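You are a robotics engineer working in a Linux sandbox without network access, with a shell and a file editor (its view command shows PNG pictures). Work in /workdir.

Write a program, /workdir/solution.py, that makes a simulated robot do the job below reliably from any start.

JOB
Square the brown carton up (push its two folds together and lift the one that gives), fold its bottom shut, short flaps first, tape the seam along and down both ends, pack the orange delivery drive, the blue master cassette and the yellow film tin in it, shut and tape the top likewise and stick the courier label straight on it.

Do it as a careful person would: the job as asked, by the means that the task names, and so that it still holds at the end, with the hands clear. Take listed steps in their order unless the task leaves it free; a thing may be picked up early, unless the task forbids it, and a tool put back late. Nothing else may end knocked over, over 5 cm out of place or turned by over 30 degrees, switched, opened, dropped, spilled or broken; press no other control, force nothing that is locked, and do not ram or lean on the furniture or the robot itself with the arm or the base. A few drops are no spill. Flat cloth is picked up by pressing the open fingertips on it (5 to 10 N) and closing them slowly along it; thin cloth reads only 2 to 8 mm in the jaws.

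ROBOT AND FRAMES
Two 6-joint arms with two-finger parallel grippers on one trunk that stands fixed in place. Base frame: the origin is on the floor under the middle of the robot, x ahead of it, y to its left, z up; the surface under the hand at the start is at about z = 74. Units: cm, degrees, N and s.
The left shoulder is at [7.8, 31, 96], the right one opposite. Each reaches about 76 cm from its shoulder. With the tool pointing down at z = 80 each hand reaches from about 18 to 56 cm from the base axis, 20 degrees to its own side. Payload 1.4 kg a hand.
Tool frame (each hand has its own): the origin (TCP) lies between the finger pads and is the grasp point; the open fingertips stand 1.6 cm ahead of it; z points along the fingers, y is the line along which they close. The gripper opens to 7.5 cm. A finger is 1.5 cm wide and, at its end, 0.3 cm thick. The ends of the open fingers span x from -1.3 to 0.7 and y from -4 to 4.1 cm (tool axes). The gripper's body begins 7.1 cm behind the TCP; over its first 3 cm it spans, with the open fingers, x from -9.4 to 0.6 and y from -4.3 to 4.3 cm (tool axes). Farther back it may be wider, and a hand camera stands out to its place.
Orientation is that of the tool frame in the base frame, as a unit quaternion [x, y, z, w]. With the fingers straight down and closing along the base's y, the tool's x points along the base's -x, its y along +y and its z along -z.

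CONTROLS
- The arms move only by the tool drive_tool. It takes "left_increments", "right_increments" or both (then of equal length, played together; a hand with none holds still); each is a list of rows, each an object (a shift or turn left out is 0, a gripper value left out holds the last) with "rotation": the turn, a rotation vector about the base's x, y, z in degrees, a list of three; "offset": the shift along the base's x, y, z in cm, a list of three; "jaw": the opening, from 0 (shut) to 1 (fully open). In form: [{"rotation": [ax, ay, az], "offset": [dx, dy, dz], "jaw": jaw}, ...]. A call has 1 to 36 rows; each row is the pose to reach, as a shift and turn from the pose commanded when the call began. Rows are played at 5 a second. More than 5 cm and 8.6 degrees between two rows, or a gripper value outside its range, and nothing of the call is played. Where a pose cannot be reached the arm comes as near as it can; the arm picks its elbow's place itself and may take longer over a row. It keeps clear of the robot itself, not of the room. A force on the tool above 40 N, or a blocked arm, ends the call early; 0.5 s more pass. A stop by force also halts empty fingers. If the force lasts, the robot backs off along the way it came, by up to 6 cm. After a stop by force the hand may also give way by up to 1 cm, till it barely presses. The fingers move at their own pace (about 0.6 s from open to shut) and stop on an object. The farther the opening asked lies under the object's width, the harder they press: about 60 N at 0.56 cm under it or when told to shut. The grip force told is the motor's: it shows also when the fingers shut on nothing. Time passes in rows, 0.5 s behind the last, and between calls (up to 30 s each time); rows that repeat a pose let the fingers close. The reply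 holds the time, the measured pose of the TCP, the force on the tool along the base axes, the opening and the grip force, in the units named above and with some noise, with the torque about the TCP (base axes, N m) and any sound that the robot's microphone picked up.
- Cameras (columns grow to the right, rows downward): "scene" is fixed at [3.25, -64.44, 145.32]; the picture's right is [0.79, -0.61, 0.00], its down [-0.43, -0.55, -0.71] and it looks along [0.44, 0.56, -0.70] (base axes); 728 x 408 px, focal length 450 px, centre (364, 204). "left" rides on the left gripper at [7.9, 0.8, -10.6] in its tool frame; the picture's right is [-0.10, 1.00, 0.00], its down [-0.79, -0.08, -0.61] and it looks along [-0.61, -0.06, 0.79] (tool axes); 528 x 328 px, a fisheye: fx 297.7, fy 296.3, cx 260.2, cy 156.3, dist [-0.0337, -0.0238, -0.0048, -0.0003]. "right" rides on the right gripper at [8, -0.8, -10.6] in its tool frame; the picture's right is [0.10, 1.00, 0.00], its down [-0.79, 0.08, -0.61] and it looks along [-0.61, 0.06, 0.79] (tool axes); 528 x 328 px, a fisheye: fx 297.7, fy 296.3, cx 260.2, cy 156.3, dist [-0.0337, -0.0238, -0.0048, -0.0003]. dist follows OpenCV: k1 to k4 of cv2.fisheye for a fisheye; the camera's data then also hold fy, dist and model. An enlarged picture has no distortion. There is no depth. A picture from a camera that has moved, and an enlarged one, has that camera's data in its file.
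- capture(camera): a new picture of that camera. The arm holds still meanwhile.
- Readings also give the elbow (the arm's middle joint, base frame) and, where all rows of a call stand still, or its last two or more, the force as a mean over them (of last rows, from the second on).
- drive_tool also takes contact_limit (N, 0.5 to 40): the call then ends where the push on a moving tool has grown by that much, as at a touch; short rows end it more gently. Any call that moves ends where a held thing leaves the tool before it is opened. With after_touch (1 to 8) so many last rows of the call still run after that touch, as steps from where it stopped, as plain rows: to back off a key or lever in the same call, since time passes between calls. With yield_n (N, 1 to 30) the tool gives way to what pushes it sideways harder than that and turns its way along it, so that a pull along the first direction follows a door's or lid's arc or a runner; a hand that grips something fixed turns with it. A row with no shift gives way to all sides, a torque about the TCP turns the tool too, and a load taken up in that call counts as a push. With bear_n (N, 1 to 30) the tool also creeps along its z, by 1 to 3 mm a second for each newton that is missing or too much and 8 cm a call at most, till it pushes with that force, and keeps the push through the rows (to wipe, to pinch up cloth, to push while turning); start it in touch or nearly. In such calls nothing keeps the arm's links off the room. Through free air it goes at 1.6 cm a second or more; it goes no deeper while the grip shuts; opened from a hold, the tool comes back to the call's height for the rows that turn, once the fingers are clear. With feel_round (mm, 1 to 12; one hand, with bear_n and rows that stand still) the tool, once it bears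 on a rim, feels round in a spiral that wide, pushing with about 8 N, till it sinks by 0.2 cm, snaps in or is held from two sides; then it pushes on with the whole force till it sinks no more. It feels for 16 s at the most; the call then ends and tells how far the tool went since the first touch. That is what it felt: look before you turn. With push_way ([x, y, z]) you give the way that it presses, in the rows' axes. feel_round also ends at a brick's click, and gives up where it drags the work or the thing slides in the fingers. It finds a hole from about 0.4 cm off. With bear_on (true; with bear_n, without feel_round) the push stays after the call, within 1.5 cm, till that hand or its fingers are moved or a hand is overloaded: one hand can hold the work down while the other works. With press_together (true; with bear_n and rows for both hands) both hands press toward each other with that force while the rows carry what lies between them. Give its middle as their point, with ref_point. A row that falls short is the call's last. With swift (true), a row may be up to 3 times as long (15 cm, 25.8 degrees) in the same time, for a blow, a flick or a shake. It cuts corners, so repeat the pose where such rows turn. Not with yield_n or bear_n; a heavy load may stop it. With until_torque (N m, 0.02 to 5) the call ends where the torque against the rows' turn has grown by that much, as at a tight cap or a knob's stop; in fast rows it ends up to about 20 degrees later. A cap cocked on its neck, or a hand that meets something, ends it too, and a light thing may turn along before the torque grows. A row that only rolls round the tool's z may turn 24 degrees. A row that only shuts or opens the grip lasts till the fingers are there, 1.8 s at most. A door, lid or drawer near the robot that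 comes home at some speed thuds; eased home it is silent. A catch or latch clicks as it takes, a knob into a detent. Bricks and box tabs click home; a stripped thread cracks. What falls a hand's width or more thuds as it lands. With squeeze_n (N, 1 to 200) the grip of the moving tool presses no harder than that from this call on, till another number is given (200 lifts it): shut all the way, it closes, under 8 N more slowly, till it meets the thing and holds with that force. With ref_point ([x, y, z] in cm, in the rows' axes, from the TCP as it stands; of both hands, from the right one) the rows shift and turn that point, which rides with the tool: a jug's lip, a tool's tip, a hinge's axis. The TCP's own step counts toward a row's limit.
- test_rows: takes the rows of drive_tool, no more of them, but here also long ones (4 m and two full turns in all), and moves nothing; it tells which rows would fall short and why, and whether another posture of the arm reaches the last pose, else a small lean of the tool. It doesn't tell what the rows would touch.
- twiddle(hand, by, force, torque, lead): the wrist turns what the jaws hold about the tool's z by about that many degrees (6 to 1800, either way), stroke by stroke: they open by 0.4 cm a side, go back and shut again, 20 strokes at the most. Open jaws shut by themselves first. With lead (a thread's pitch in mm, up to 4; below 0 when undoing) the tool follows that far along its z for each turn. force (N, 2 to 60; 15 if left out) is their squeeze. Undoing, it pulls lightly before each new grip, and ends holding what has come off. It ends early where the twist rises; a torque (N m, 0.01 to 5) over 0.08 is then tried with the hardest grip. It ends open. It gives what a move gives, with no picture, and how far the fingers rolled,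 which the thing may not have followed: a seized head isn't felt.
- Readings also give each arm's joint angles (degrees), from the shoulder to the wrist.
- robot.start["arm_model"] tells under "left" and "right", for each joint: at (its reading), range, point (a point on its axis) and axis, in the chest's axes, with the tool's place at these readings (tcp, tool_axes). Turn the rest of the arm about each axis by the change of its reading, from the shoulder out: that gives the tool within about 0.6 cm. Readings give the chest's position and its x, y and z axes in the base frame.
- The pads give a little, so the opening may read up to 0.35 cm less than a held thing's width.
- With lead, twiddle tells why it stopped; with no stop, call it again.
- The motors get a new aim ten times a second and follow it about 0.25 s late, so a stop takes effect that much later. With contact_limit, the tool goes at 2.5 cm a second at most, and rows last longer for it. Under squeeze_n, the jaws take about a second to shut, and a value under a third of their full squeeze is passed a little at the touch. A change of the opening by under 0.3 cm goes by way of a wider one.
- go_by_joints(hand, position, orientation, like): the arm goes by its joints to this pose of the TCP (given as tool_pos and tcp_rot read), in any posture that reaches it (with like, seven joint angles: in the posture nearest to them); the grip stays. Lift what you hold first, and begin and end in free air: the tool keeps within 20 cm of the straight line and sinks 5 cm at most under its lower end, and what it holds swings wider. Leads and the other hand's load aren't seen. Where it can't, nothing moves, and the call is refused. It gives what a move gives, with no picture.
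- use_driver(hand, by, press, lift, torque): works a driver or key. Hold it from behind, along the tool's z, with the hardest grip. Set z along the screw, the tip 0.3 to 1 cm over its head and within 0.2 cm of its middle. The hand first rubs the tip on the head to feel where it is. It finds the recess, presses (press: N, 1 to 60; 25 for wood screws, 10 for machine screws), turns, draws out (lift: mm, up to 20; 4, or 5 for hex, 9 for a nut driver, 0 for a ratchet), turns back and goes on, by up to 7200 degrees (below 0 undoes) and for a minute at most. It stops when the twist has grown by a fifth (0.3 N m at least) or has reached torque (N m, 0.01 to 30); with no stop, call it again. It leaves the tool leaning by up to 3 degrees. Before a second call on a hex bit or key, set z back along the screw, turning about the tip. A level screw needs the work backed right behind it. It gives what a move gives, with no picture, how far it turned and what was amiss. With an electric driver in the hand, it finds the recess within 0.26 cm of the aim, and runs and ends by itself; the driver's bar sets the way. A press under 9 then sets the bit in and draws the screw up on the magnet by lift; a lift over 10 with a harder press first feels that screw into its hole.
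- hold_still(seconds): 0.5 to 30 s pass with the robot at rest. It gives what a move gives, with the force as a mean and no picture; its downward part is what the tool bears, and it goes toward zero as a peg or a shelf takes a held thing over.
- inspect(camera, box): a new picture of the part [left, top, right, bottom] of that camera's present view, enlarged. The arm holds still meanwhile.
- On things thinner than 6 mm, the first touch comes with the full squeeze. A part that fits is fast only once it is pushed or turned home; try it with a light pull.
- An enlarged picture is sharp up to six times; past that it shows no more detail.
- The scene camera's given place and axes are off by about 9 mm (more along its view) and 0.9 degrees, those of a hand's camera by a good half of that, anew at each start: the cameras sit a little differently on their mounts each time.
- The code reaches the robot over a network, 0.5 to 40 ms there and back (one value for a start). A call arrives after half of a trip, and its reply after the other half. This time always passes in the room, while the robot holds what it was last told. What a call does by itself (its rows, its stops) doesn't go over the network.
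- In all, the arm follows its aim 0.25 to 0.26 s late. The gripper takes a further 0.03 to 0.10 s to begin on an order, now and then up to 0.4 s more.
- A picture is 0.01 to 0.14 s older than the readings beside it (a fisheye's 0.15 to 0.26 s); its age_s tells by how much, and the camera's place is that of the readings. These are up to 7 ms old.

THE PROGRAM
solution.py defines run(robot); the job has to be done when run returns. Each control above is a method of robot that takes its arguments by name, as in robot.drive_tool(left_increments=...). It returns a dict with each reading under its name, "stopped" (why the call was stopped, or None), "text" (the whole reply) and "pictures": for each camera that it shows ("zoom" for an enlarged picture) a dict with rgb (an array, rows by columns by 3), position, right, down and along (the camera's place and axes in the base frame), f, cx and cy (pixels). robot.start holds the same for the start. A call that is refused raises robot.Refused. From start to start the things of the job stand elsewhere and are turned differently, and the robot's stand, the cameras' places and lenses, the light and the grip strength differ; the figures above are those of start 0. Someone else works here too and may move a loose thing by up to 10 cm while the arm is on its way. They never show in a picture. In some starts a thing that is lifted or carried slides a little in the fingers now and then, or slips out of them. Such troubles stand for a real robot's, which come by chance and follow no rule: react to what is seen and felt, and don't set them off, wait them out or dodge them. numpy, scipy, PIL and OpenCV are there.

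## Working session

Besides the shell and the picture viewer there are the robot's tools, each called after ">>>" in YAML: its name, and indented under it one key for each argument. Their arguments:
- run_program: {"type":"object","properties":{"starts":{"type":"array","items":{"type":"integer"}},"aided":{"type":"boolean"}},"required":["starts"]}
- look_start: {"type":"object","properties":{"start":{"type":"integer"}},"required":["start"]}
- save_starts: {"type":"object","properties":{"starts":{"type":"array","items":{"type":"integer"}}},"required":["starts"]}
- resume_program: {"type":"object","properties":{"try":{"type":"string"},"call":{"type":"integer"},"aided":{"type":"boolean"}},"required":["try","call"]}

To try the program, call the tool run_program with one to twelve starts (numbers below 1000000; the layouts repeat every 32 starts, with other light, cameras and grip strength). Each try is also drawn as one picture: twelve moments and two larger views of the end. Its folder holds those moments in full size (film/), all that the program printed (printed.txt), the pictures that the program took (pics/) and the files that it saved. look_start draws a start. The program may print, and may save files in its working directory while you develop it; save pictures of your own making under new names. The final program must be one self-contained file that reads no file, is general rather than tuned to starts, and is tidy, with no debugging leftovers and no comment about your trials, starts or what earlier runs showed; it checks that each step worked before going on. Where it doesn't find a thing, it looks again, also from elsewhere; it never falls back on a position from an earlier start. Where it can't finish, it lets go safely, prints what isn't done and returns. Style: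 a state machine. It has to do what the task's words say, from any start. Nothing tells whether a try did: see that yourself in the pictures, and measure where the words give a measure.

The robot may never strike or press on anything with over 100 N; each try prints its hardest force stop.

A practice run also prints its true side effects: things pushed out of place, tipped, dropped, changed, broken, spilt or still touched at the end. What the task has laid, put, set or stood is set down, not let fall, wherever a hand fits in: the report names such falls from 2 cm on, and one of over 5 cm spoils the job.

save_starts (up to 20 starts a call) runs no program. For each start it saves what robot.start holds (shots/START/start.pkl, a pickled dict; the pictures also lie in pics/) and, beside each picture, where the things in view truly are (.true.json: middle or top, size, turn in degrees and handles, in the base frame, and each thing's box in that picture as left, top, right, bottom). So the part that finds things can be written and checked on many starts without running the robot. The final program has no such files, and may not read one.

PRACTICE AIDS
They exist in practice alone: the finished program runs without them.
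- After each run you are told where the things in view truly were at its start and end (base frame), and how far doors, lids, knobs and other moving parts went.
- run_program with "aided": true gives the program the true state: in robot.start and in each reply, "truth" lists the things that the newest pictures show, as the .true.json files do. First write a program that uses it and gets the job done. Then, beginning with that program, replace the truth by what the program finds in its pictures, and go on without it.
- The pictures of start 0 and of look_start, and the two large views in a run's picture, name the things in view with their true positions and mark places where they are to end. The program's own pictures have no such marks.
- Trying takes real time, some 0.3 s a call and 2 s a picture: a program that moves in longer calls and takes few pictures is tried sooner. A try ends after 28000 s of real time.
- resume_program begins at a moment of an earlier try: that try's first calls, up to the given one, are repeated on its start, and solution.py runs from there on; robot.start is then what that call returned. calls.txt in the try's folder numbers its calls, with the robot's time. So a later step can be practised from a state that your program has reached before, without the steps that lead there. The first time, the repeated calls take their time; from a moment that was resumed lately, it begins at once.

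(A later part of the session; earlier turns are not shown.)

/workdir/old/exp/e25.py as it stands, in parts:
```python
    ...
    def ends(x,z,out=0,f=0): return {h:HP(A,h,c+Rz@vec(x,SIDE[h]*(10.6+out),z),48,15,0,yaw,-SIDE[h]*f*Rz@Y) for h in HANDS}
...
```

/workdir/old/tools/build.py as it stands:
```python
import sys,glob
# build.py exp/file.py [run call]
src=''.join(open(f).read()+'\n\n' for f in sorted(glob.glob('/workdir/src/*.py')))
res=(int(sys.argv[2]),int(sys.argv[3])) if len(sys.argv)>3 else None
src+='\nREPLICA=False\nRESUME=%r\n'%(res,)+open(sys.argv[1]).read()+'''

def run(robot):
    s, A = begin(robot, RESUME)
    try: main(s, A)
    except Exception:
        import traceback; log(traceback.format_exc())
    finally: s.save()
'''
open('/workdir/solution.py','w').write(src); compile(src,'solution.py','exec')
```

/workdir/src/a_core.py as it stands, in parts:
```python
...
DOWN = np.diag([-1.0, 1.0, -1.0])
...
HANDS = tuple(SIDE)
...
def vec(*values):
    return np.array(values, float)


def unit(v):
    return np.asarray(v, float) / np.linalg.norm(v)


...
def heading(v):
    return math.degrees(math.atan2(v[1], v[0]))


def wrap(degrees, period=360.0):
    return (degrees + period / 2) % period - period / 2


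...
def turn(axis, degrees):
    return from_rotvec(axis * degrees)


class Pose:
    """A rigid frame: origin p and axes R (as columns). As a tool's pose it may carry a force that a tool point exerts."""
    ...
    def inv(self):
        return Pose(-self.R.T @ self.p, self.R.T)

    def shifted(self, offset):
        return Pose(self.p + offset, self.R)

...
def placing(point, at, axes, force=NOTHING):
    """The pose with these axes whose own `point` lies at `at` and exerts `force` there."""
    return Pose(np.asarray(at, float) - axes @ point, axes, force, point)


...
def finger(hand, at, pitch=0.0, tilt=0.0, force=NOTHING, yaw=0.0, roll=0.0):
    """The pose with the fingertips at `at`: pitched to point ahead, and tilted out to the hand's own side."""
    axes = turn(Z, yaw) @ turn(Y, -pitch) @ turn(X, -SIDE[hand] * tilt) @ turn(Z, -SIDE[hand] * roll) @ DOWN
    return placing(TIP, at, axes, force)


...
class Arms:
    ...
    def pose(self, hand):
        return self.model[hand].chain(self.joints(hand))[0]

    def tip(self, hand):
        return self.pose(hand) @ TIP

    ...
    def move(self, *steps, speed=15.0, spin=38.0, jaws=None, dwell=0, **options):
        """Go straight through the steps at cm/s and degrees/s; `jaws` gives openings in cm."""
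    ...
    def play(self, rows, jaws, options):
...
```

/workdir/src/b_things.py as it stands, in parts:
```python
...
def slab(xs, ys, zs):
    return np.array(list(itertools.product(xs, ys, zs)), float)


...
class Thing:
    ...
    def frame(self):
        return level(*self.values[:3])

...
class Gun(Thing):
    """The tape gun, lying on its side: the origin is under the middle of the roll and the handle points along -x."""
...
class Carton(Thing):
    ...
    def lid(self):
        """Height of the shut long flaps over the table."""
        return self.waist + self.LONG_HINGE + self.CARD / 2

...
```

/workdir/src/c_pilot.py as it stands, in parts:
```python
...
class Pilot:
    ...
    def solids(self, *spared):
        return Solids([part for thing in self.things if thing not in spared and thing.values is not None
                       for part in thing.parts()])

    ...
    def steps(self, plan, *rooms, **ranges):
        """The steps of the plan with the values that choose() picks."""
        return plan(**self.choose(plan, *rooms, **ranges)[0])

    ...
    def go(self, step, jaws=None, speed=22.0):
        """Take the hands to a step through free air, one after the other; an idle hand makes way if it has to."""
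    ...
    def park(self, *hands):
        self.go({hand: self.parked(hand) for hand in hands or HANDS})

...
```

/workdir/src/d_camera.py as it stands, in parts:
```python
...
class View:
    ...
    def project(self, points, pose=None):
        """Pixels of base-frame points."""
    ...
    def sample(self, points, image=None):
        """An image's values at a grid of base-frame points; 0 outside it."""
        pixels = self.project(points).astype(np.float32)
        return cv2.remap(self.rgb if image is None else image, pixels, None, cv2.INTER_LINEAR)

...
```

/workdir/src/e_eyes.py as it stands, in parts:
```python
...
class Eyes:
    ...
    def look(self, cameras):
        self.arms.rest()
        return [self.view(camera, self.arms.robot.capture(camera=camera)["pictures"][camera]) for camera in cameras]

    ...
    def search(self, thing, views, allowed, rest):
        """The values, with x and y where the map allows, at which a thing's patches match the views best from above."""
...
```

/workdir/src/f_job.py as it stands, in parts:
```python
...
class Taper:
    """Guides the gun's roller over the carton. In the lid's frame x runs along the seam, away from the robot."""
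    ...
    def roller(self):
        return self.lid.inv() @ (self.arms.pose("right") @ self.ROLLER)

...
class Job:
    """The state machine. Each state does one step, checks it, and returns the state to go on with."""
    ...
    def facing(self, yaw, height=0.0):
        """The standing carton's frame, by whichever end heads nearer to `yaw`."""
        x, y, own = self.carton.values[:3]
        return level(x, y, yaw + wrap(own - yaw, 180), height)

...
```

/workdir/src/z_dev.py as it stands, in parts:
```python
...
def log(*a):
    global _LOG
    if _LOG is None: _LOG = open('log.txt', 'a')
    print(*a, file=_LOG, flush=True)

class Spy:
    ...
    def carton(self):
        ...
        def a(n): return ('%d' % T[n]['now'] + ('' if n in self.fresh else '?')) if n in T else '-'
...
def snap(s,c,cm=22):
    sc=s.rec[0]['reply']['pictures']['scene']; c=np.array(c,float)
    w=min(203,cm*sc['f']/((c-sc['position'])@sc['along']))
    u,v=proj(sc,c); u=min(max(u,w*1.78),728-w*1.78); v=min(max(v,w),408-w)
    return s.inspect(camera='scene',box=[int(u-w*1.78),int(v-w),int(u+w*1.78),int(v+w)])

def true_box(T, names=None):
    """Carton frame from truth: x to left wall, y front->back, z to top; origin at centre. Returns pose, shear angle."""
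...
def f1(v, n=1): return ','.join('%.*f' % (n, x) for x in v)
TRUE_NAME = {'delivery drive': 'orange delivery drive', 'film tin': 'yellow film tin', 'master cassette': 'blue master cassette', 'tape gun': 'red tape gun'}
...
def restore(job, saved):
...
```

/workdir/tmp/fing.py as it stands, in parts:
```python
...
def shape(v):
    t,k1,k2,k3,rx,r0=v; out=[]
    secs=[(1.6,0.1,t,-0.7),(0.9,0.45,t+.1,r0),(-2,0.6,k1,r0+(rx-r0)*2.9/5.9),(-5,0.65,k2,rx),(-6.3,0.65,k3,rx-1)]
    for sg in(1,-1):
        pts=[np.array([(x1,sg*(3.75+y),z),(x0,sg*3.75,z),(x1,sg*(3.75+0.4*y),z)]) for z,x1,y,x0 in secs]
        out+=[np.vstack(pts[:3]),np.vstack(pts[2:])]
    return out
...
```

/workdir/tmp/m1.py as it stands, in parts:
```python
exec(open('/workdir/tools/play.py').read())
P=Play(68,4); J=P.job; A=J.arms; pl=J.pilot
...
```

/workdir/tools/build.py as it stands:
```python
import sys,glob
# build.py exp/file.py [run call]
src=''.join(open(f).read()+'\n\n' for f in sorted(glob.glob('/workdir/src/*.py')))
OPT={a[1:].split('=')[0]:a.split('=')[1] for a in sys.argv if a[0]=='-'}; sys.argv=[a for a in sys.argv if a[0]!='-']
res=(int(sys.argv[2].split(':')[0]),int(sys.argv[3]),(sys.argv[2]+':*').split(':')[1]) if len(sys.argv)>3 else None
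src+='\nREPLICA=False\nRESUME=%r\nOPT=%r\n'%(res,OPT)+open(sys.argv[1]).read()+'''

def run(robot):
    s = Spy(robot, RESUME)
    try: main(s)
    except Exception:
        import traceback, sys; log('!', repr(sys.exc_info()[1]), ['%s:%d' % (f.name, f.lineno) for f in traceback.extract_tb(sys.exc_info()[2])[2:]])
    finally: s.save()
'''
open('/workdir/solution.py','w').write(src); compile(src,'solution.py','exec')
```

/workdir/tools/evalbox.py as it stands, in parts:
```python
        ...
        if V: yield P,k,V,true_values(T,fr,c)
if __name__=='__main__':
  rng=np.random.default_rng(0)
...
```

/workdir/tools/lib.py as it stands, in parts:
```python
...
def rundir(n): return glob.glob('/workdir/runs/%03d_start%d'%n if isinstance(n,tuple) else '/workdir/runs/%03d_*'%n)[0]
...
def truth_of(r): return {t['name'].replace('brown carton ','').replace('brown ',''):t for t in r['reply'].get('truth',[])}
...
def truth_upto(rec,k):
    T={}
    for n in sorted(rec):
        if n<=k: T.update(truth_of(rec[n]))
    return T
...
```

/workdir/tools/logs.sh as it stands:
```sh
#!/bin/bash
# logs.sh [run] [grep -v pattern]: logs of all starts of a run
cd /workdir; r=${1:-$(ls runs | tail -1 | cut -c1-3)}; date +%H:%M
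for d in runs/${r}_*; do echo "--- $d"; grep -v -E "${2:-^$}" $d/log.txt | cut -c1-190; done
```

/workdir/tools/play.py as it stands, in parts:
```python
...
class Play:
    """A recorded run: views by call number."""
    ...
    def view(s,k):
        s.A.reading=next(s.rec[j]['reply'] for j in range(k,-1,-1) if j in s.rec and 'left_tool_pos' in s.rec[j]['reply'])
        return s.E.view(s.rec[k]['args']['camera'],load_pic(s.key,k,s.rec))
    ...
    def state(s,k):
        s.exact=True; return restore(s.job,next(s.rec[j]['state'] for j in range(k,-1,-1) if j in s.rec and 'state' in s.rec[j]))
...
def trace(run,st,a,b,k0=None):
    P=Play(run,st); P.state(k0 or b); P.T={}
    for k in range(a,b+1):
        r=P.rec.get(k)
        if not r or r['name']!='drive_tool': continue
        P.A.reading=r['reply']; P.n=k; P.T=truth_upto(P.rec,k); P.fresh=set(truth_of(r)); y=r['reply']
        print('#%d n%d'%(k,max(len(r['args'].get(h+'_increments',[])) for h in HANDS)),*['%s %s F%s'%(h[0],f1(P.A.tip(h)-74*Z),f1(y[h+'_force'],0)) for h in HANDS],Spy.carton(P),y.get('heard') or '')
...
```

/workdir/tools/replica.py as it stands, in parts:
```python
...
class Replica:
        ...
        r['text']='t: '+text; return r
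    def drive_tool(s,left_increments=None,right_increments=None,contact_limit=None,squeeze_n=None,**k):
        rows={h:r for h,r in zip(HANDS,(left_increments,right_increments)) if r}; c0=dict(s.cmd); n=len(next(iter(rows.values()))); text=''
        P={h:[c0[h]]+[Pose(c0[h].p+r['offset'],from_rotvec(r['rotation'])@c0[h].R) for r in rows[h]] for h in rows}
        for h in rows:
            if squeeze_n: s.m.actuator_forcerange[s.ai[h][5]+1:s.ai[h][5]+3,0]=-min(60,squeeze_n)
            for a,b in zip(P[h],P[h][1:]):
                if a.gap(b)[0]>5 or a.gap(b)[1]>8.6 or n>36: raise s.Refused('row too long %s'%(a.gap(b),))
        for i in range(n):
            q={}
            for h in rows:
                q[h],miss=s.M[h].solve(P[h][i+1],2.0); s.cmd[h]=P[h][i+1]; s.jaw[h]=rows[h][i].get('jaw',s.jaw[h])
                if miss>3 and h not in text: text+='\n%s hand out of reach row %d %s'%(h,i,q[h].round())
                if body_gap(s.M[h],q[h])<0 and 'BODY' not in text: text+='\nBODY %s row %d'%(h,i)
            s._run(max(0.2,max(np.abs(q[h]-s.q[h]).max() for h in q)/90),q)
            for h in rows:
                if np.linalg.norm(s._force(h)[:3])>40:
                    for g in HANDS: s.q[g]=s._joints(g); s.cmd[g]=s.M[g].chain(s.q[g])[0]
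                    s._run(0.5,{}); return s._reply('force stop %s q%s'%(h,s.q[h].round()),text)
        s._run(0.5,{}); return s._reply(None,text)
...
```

```bash
cd /workdir && cat > exp/x.py <<'E'
def main(s):
    job=Job(s); restore(job,s.saved); A=job.arms; p=A.tip('right')
    A.move({'left':A.pose('left').shifted(12*Z)}); A.aim['right'].force=-Z
    job.pilot.go({'left':finger('left',(56,-2,84),35,0,yaw=-100)},{'left':7.5}); job.eyes.look(['left']); snap(s,p+(3,-4,4),9)
E
python3 tools/build.py exp/x.py 71:6 96
```

```text
(no output)
```

>>> resume_program:
  try: "071_start6"
  call: 96
  aided: true

```text
start 6: the program ran to its end; ended at 116 s after 5 calls; force stops 0; side effects: cc gun is still touched; picture: runs/072_start6/film.png
truly, at the start (base frame, cm): brown carton middle [47.1, -2.8, 74.2], turned -85.0 degrees; orange delivery drive middle [34.3, 20.8, 75.0], turned 9.0 degrees; brown carton inside top [42.9, -3.2, 80.8], turned -85.0 degrees; blue master cassette middle [48.5, 30.5, 74.8], turned 48.0 degrees; yellow film tin middle [45.0, 14.4, 75.0], turned 175.0 degrees; courier label middle [62.4, 26.8, 81.5], turned -116.0 degrees; brown carton back bottom flap middle [40.2, -16.5, 75.0], turned to 0.0 degrees (shut 90.0, open 0.0); brown carton front bottom flap middle [39.0, -3.5, 74.2], turned to 0.0 degrees (shut 90.0, open 0.0); brown carton left bottom flap middle [39.1, 0.0, 74.8], turned to 0.0 degrees (shut 90.0, open 0.0); brown carton back wall middle [48.3, -15.7, 75.0], turned to 178.0 degrees (shut 90.0, open 0.0); brown carton left wall middle [46.8, 0.7, 74.8], turned to 2.0 degrees (shut 90.0, open 0.0); brown carton back top flap middle [56.4, -15.0, 75.0], turned to 0.0 degrees (shut 90.0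, open 0.0); brown carton front top flap middle [55.2, -2.1, 74.2], turned to 0.0 degrees (shut 90.0, open 0.0); brown carton left top flap middle [54.5, 1.4, 74.8], turned to 0.0 degrees (shut 90.0, open 0.0); red tape gun middle [50.1, -31.9, 76.9], turned 6.0 degrees; yellow t-shirt middle [52.8, 66.3, 77.2], its own corners (two of the hem, then the upper outer ends) [[50.4, 63.6, 74.1], [51.4, 69.4, 74.1], [49.9, 75.4, 74.1], [57.4, 61.6, 74.1]], the middle of its top edge [54.0, 68.0, 79.8], 20% lying open
truly, at the end (base frame, cm): brown carton middle [45.0, 0.0, 74.2], turned -89.0 degrees; orange delivery drive middle [34.3, 20.8, 75.0], turned 9.0 degrees; brown carton inside top [40.8, -0.1, 80.8], turned -89.0 degrees; blue master cassette middle [48.5, 30.5, 74.8], turned 48.0 degrees; yellow film tin middle [46.5, 46.8, 75.0], turned -141.0 degrees; courier label middle [62.4, 26.8, 81.5], turned -116.0 degrees; brown carton right wall middle [45.4, -16.6, 74.4], turned to 2.0 degrees (shut 90.0, open 0.0); red tape gun middle [50.1, -31.5, 77.2], turned 6.0 degrees; brown carton front top flap middle [53.2, 0.1, 74.2], turned to 0.0 degrees (shut 90.0, open 0.0); brown carton left top flap middle [52.7, 3.6, 74.8], turned to 0.0 degrees (shut 90.0, open 0.0); brown carton right bottom flap middle [37.6, -16.7, 74.4], turned to 0.2 degrees (shut 90.0, open 0.0); brown carton right top flap middle [53.1, -16.4, 74.4], turned to 0.0 degrees (shut 90.0, open 0.0); brown carton back wall middle [45.3, -13.0, 75.0], turned to 178.0 degrees (shut 90.0, open 0.0); brown carton back bottom flap middle [37.2, -13.2, 75.0], turned to 0.0 degrees (shut 90.0, open 0.0); brown carton back top flap middle [53.4, -12.9, 75.0], turned to 0.0 degrees (shut 90.0, open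 0.0); brown carton left wall middle [45.0, 3.5, 74.8], turned to 2.0 degrees (shut 90.0, open 0.0)
truly, parts that move: brown carton back bottom flap turns from 90 (shut) to 0 (open) degrees: 0 at the start, 0 to 0 on the way, 0 at the end; brown carton front bottom flap turns from 90 (shut) to 0 (open) degrees: 0 at the start, 0 to 0.2 on the way, 0.2 at the end; brown carton left bottom flap turns from 90 (shut) to 0 (open) degrees: 0 at the start, 0 to 0 on the way, 0 at the end; brown carton back wall turns from 90 (shut) to 0 (open) degrees: 178 at the start, 178 to 178 on the way, 178 at the end; brown carton left wall turns from 90 (shut) to 0 (open) degrees: 2 at the start, 2 to 2 on the way, 2 at the end; brown carton back top flap turns from 90 (shut) to 0 (open) degrees: 0 at the start, 0 to 0 on the way, 0 at the end; brown carton front top flap turns from 90 (shut) to 0 (open) degrees: 0 at the start, 0 to 0 on the way, 0 at the end; brown carton left top flap turns from 90 (shut) to 0 (open) degrees: 0 at the start, 0 to 0 on the way, 0 at the end
```

```bash
cd /workdir && tools/logs.sh 072; python3 - <<'E'
import cv2,glob,numpy as np
F=sorted(glob.glob('runs/072*/my/*.png')); print(F)
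cv2.imwrite('tmp/a.png',np.hstack([cv2.resize(i,None,fx=328/i.shape[0],fy=328/i.shape[0],interpolation=cv2.INTER_AREA) for i in map(cv2.imread,F)]))
E
```

```text
10:05
--- runs/072_start6
['runs/072_start6/my/100_left.png', 'runs/072_start6/my/101_scene.png']grep: runs/072_start6/log.txt: No such file or directory
```

View /workdir/tmp/a.png

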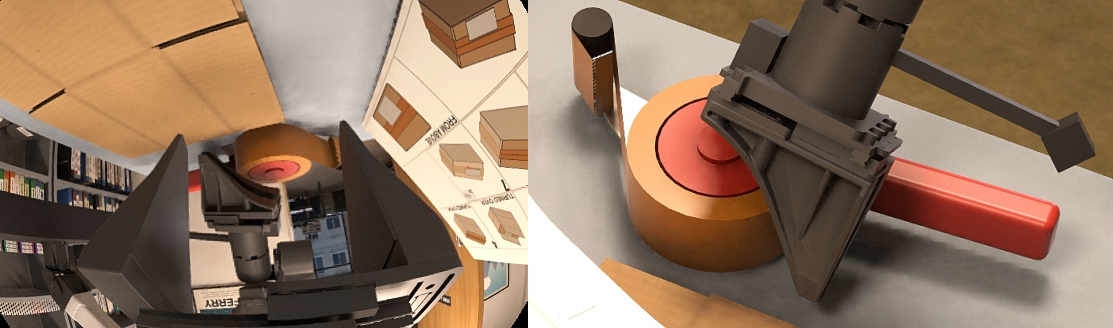

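```bash
cd /workdir; cat > tmp/d2.py <<'E'
exec(open('/workdir/tools/play.py').read())
ims=[]
for st,k in ((0,198),(0,238),(0,457),(1,189),(1,248),(3,299),(4,197),(9,416)):
    P=Play(71,st); P.state(k); J=P.job; bare=P.view(max(j for j in P.shots if j<k)); V=P.view(k); t=Taper(P.A,J.facing(0,J.carton.lid))
    c=V.facing(t.lid@vec(7,0,2),6,125); im=c.rgb[:,:,::-1].copy(); x,y,z=t.roller()
    for dz in (-.3,1.2): cv2.line(im,*[tuple(c.project(t.lid@vec(x-1.2,y+s*2.45,z+dz)).astype(int).tolist()) for s in (1,-1)],(0,255,0))
    cv2.putText(im,'%d #%d'%(st,k),(2,12),0,.45,(255,0,255)); ims.append(im)
cv2.imwrite('tmp/a.png',np.vstack([np.hstack(ims[:4]),np.hstack(ims[4:])]))
E
python3 tmp/d2.py
```

```text
(no output)
```

View /workdir/tmp/a.png

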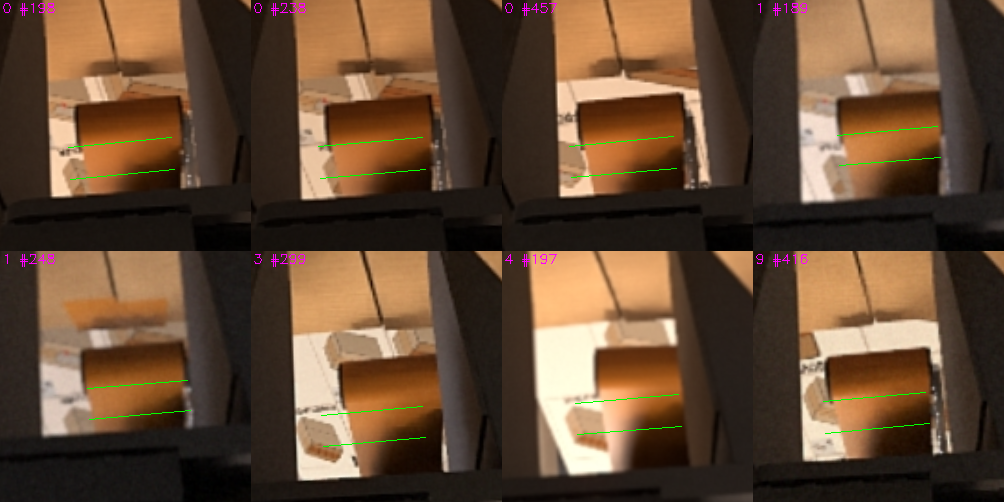

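```bash
cd /workdir && cat > tools/tp.py <<'E'
exec(open('/workdir/tools/play.py').read())
import re
def passes(run,st):
    P=Play(run,st); L=open(rundir((run,st))+'/log.txt').read()
    for a in map(int,re.findall(r'#(\d+) sight',L)):
        P.state(a); rows=[]
        for k in range(a+1,a+75):
            r=P.rec.get(k)
            if not r or r['name']!='drive_tool' or re.search(r'!! #%d '%(k-1),L) or 'state' in P.rec[k-1]: break
            if 'right_increments' not in r['args']: continue
            A=P.A; A.reading=r['reply']; T=truth_upto(P.rec,k); g=T['red tape gun']; c=np.array(g['centre']); E=A.pose('right')@Gun.TAPING_HOLD.inv()
            B,_=true_box(T); B=Pose(B.p+4.98*Z,turn(Z,wrap(heading(B.R[:,0])-30,180)+30))
            try: B,_=true_box(T,set(truth_of(r))); B=Pose(B.p+4.98*Z,turn(Z,wrap(heading(B.R[:,0])-30,180)+30))
            except Exception: pass
            R=Rotation.align_vectors([unit(c-g['handles'][0])],[E.R@unit(vec(9.35,1.75,0))])[0].as_matrix()@E.R
            rows.append((k,B.inv()@(c+R@vec(14.1,-5,0)),B.inv()@(E@Gun.ROLLER),(r['reply'].get('heard') or '').replace('rip','*').replace('snap','S').replace(', ','')))
        yield a,rows
if __name__=='__main__':
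  for st in sys.argv[2:]:
    for a,rows in passes(int(sys.argv[1]),int(st)):
        far=[r for r in rows if 10.8<r[1][0]<12.3 and r[1][2]<.6]; top=[r for r in rows if abs(r[1][0])<=10.8 and r[1][2]<2.6]; near=[r for r in rows if -12.6<r[1][0]<-10.8]
        print(st,a,'y',f1([np.mean([r[1][1] for r in x]) for x in (far,top,near) if x]),'FAR',*['%.1f%s'%(-r[1][2],r[3]) for r in far],'TOP',*['%.1f%s'%(r[1][0],r[3]) for r in top if r[1][0]>2 or r[1][0]<-7],'NEAR',*['%.1f%s'%(-r[1][2],r[3]) for r in near[2:]])
E
python3 tools/tp.py 71 0 1 3 4 9; cat > tmp/d3.py <<'E'
exec(open('/workdir/tools/play.py').read())
ims=[]
for st,k0 in ((9,505),(4,570)):
    P=Play(71,st); P.state(k0); J=P.job
    for k in [j for j in P.shots if j<=k0][-4:]:
        c=P.view(k).facing(J.carton.frame@vec(0,0,7),13,130); im=c.rgb[:,:,::-1].copy(); cv2.putText(im,'%d #%d'%(st,k),(2,12),0,.45,(255,0,255)); ims.append(im)
cv2.imwrite('tmp/a.png',np.vstack([np.hstack(ims[:4]),np.hstack(ims[4:])]))
E
python3 tmp/d3.py
```

```text
0 238 y -0.2,0.2,0.1 FAR 6.1 5.9 5.5 4.5* 3.5 2.5 1.6* 0.5 0.0 TOP 10.7 9.1 8.9* 9.1 9.0 8.7* 7.8 6.0* 5.0* 3.3* -8.9* -10.1 NEAR 1.3* 2.8* 2.8 3.5 4.4* 5.1 5.6 5.9 5.7 5.4S
1 189 y -0.2,0.2 FAR 6.3 6.3 5.1 3.8* 2.8 1.9* 1.3 0.6 TOP 9.5 9.4* 9.5 9.0 8.5* 6.3 5.3 NEAR
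3 299 y -0.3 FAR 6.5 6.2 5.8 5.2 3.5* 2.6 2.0 TOP NEAR
3 349 y 0.0,0.6 FAR 6.2 5.9 5.5 4.9* 3.7 2.7 1.4* 0.8 0.1 TOP 10.7 9.2 9.0 9.1* 9.0 8.5 7.0* 5.2* 3.0* -8.8* NEAR
4 197 y -1.1,-0.7 FAR 5.9 5.9 5.4 5.3 4.1* 3.5 2.5 1.6* 0.5 -0.3 TOP 10.6 9.2 8.8* 8.9 8.6 8.6 6.2* 5.1 NEAR
4 258 y -0.2,0.1,0.4 FAR 6.1 5.9 5.4 4.5* 3.2 2.6 1.3* 0.8 0.1 TOP 10.7 10.5 9.2 9.2* 9.2 8.4 6.7* 5.0* 2.9* -8.8* -9.6 NEAR 0.8 2.5 2.8* 2.8 3.2 4.2* 4.8 5.5 5.9 5.5 5.4S
4 486 y -0.1,-0.0,0.2 FAR 4.6 4.2* 3.9* 2.7 2.1 1.1* 0.0 -0.5 TOP 8.8 8.8* 8.8 8.5* 8.2 6.2* 4.8* 3.2* -7.1* -8.6* -9.4 NEAR 2.3 2.5* 2.7 3.1 3.5 4.0* 4.6 4.3 4.2S
9 197 y 0.1,-0.0,0.6 FAR 5.8 5.7 5.3 4.4* 3.2 2.4 1.6* 0.4 -0.1 TOP 10.8 9.0 8.9* 9.1 8.6 8.4 6.4* 5.1* 2.8* -8.3* -8.3 -8.3 -8.3 NEAR 0.8 0.8* 2.3* 2.3 2.9 3.7 4.3* 5.1 5.5 5.3 5.0S
9 416 y -1.0,-1.1,-0.5 FAR 4.8 4.6* 4.0 3.0* 2.2 1.5* 0.6 -0.3* TOP 10.8 9.0 8.9 9.0 8.7 8.3* 6.0* 4.9* 3.0* -7.9 -7.8 -7.8 -7.8 NEAR 0.8* 2.3 2.4 2.4* 2.9 3.4 3.8 4.3* 4.2 4.0S
```

View /workdir/tmp/a.png

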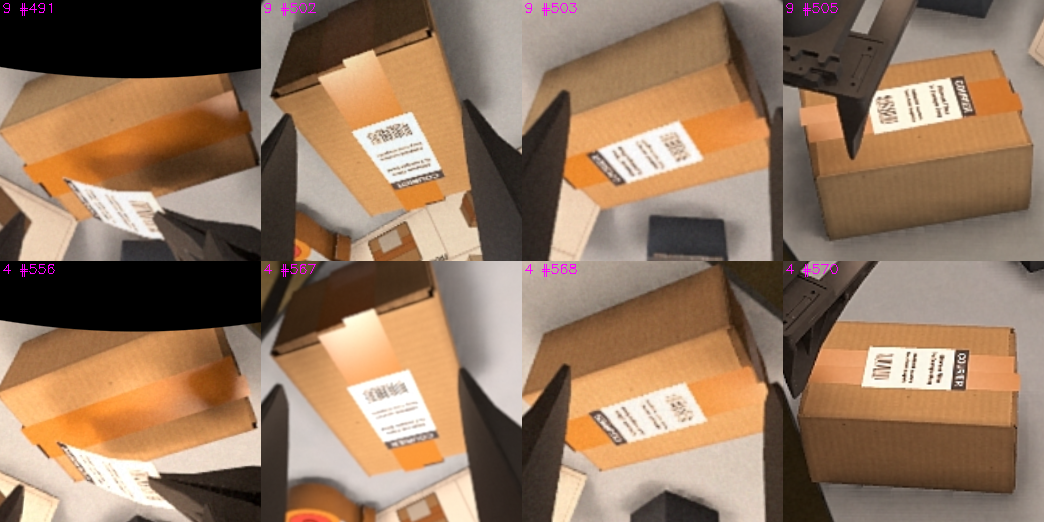

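```bash
cd /workdir && cat >> src/z_dev.py <<'E'

def inspect_ends(job):
    """Orthographic pictures of both end walls, saved as ends.png."""
    c = job.carton; lid = job.facing(0, c.lid); out = []
    for end, hand in ((1, 'right'), (-1, 'left')):
        target = lid @ vec(10.35 * end, 0, -5)
        def plan(yaw, pitch):
            axes = lid.R @ turn(Z, yaw) @ turn(Y, -pitch) @ DOWN
            return [{hand: placing(vec(8.0, 0, -10.6) + 25 * turn(Y, -35) @ Z, target, axes)}]
        job.pilot.park()
        job.pilot.go(job.pilot.steps(plan, job.pilot.solids(), 7.5, yaw=(135, 125, 115, 105) if end > 0 else (0, -15, -30), pitch=(20, 10, 0))[0], {hand: 7.5})
        (v,) = job.eyes.look([hand]); g = slab([10.35 * end], np.arange(-8, 8, .07), np.arange(1.5, -11, -.07))
        im = v.sample(lid @ g.reshape(229, -1, 3).transpose(1, 0, 2)).astype(float)
        out.append(np.clip(im * 150 / np.median(im[60:120, 60:170, 0]), 0, 255)[:, :, ::-1])
    cv2.imwrite('ends.png', np.hstack(out)); job.pilot.park()
E
cat > exp/x.py <<'E'
def main(s):
    job=Job(s); restore(job,s.saved); inspect_ends(job)
E
python3 tools/build.py exp/x.py 71:9 523
```

```text
(no output)
```

>>> resume_program:
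  try: "071_start9"
  call: 523
  aided: true

```text
start 9: the program ran to its end; ended at 743 s after 8 calls; force stops 0; side effects: none; picture: runs/073_start9/film.png
truly, at the start (base frame, cm): orange delivery drive middle [35.0, 22.5, 75.0], turned -117.0 degrees; brown carton inside top [45.0, -4.2, 80.8], turned -92.0 degrees; blue master cassette middle [48.9, 22.3, 74.8], turned -39.0 degrees; yellow film tin middle [45.8, 11.6, 75.0], turned -80.0 degrees; courier label middle [61.9, 17.4, 81.5], turned -53.0 degrees; brown carton back bottom flap middle [40.6, -17.1, 75.0], turned to 0.0 degrees (shut 90.0, open 0.0); brown carton right bottom flap middle [40.9, -20.6, 74.4], turned to -0.0 degrees (shut 90.0, open 0.0); brown carton front bottom flap middle [41.1, -4.1, 74.2], turned to 0.0 degrees (shut 90.0, open 0.0); brown carton left bottom flap middle [41.6, -0.6, 74.8], turned to 0.0 degrees (shut 90.0, open 0.0); brown carton back wall middle [48.8, -17.4, 75.0], turned to 178.0 degrees (shut 90.0, open 0.0); brown carton right wall middle [48.6, -20.9, 74.4], turned to 2.0 degrees (shut 90.0, open 0.0); brown carton left wall middle [49.3, -0.9, 74.8], turned to 2.0 degrees (shut 90.0, open 0.0); brown carton back top flap middle [56.9, -17.7, 75.0], turned to 0.0 degrees (shut 90.0, open 0.0); label feeder middle [64.5, 19.4, 77.7], turned -53.0 degrees; brown carton right top flap middle [56.4, -21.2, 74.4], turned to -0.0 degrees (shut 90.0, open 0.0); brown carton front top flap middle [57.3, -4.7, 74.2], turned to 0.0 degrees (shut 90.0, open 0.0)
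truly, at the end (base frame, cm): brown carton middle [40.9, -10.1, 79.0], turned 155.0 degrees; courier label middle [44.6, -4.0, 84.0], turned -113.0 degrees; red tape gun middle [47.1, -39.3, 76.9], turned 3.0 degrees; brown carton front top flap middle [42.3, -7.1, 83.8], turned to 90.3 degrees (shut 90.0, open 0.0); yellow t-shirt middle [52.8, 61.3, 77.2], its own corners (two of the hem, then the upper outer ends) [[50.4, 58.6, 74.1], [51.4, 64.4, 74.1], [49.9, 70.4, 74.1], [57.4, 56.6, 74.1]], the middle of its top edge [54.0, 63.0, 79.8], 20% lying open; brown carton right top flap middle [37.3, -0.9, 83.3], turned to 92.7 degrees (shut 90.0, open 0.0); brown carton left wall middle [52.7, -8.3, 79.0], turned to 87.0 degrees (shut 90.0, open 0.0); brown carton back top flap middle [44.6, -0.8, 83.8], turned to 90.4 degrees (shut 90.0, open 0.0); brown carton right wall middle [34.2, 0.4, 79.0], turned to 87.0 degrees (shut 90.0, open 0.0); brown carton back wall middle [46.0, 2.2, 79.0], turned to 93.0 degrees (shut 90.0, open 0.0); label feeder middle [64.5, 19.4, 77.7], turned -53.0 degrees
truly, parts that move: brown carton back bottom flap turns from 90 (shut) to 0 (open) degrees: 0 at the start, -0.8 to 91 on the way, 90 at the end; brown carton right bottom flap turns from 90 (shut) to 0 (open) degrees: -0 at the start, -0 to 158.1 on the way, 89.7 at the end; brown carton front bottom flap turns from 90 (shut) to 0 (open) degrees: 0 at the start, -1.4 to 90.9 on the way, 90 at the end; brown carton left bottom flap turns from 90 (shut) to 0 (open) degrees: 0 at the start, 0 to 158.5 on the way, 89.6 at the end; brown carton back wall turns from 90 (shut) to 0 (open) degrees: 178 at the start, 87.2 to 178 on the way, 93 at the end; brown carton right wall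 turns from 90 (shut) to 0 (open) degrees: 2 at the start, 2 to 92.8 on the way, 87 at the end; brown carton left wall turns from 90 (shut) to 0 (open) degrees: 2 at the start, 2 to 92.8 on the way, 87 at the end; brown carton back top flap turns from 90 (shut) to 0 (open) degrees: 0 at the start, -1.6 to 90.5 on the way, 90.4 at the end
[ WARN:0@1351.480] global loadsave.cpp:1063 imwrite_ Unsupported depth image for selected encoder is fallbacked to CV_8U.
```

```bash
cd /workdir && tools/logs.sh 073; python3 -c "
import cv2; cv2.imwrite('tmp/a.png',cv2.resize(cv2.imread('runs/073_start9/ends.png'),None,fx=1.6,fy=1.6))"
```

```text
10:31
--- runs/073_start9grep: runs/073_start9/log.txt: No such file or directory
```

View /workdir/tmp/a.png

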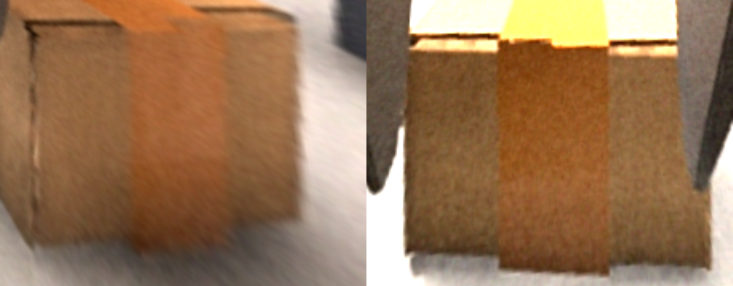

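```bash
cd /workdir; cat > tools/dr.py <<'E'
exec(open('/workdir/tools/play.py').read())
def dr(run,st,name,a,b):
    P=Play(run,st); P.state(b); P.rec=P.rec; print(st,name,'feeder',f1(P.job.feeder.values,0))
    for k in range(a,b):
        r=P.rec[k]
        if r['name']!='drive_tool': continue
        P.A.reading=y=r['reply']; t=truth_upto(P.rec,k)[TRUE_NAME[name]]
        for h in HANDS:
            n=len(r['args'].get(h+'_increments',[]))
            if n>1 and P.A.tip(h)[2]<77.5: print(k,h[0],n,f1(P.A.tip(h)),'lean%.0f'%np.degrees(np.arccos(-P.A.pose(h).R[2,2])),'F',f1(y[h+'_force'],0),'w%.1f'%y[h+'_width'],f1(t['centre']),t['yaw'])
if __name__=='__main__': dr(int(sys.argv[1]),int(sys.argv[2]),sys.argv[3],int(sys.argv[4]),int(sys.argv[5]))
E
python3 tools/dr.py 71 10 'master cassette' 90 161 | head -9; python3 tools/dr.py 71 7 'delivery drive' 64 138 | head -9
```

```text
10 master cassette feeder 56,8,-3
94 l 4 52.4,25.7,75.4 lean20 F -3,0,10 w0.0 52.8,25.6,74.8 -83.0
96 l 8 51.2,35.7,75.7 lean23 F -1,1,4 w0.0 51.6,35.6,74.8 -70.0
106 l 4 51.3,35.5,75.4 lean20 F -2,0,12 w0.0 51.6,35.6,74.8 -70.0
108 l 4 51.3,35.8,75.7 lean23 F 0,0,2 w0.0 51.6,35.6,74.8 -70.0
118 l 4 51.3,35.7,75.4 lean20 F -4,-1,10 w0.0 51.6,35.6,74.8 -70.0
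120 l 4 51.1,35.9,75.6 lean23 F -2,0,4 w0.0 51.4,35.6,74.8 -70.0
130 l 4 51.2,35.7,75.4 lean20 F 0,0,8 w0.0 51.4,35.6,74.8 -70.0
132 l 4 51.2,35.7,75.6 lean23 F 0,-0,3 w0.0 51.4,35.6,74.8 -70.0
7 delivery drive feeder 60,22,3
71 l 4 50.6,27.7,75.6 lean19 F -2,-0,11 w0.0 51.6,28.0,75.0 -88.0
73 l 9 49.7,39.9,75.9 lean23 F 4,0,2 w0.0 50.7,39.8,75.0 -80.0
83 l 4 49.9,39.7,75.6 lean19 F -3,-1,11 w0.0 50.7,39.8,75.0 -80.0
85 l 4 49.8,40.0,75.8 lean23 F -2,-1,3 w0.0 50.7,39.8,75.0 -80.0
95 l 4 49.9,39.9,75.6 lean19 F -5,-1,14 w0.0 50.7,39.8,75.0 -80.0
97 l 4 49.6,40.1,75.9 lean23 F -1,-1,2 w0.0 50.4,40.0,75.0 -80.0
107 l 4 49.8,39.9,75.5 lean19 F -6,0,14 w0.0 50.4,40.0,75.0 -80.0
109 l 4 49.7,40.2,75.8 lean23 F -2,-1,3 w0.0 50.4,40.0,75.0 -80.0
```

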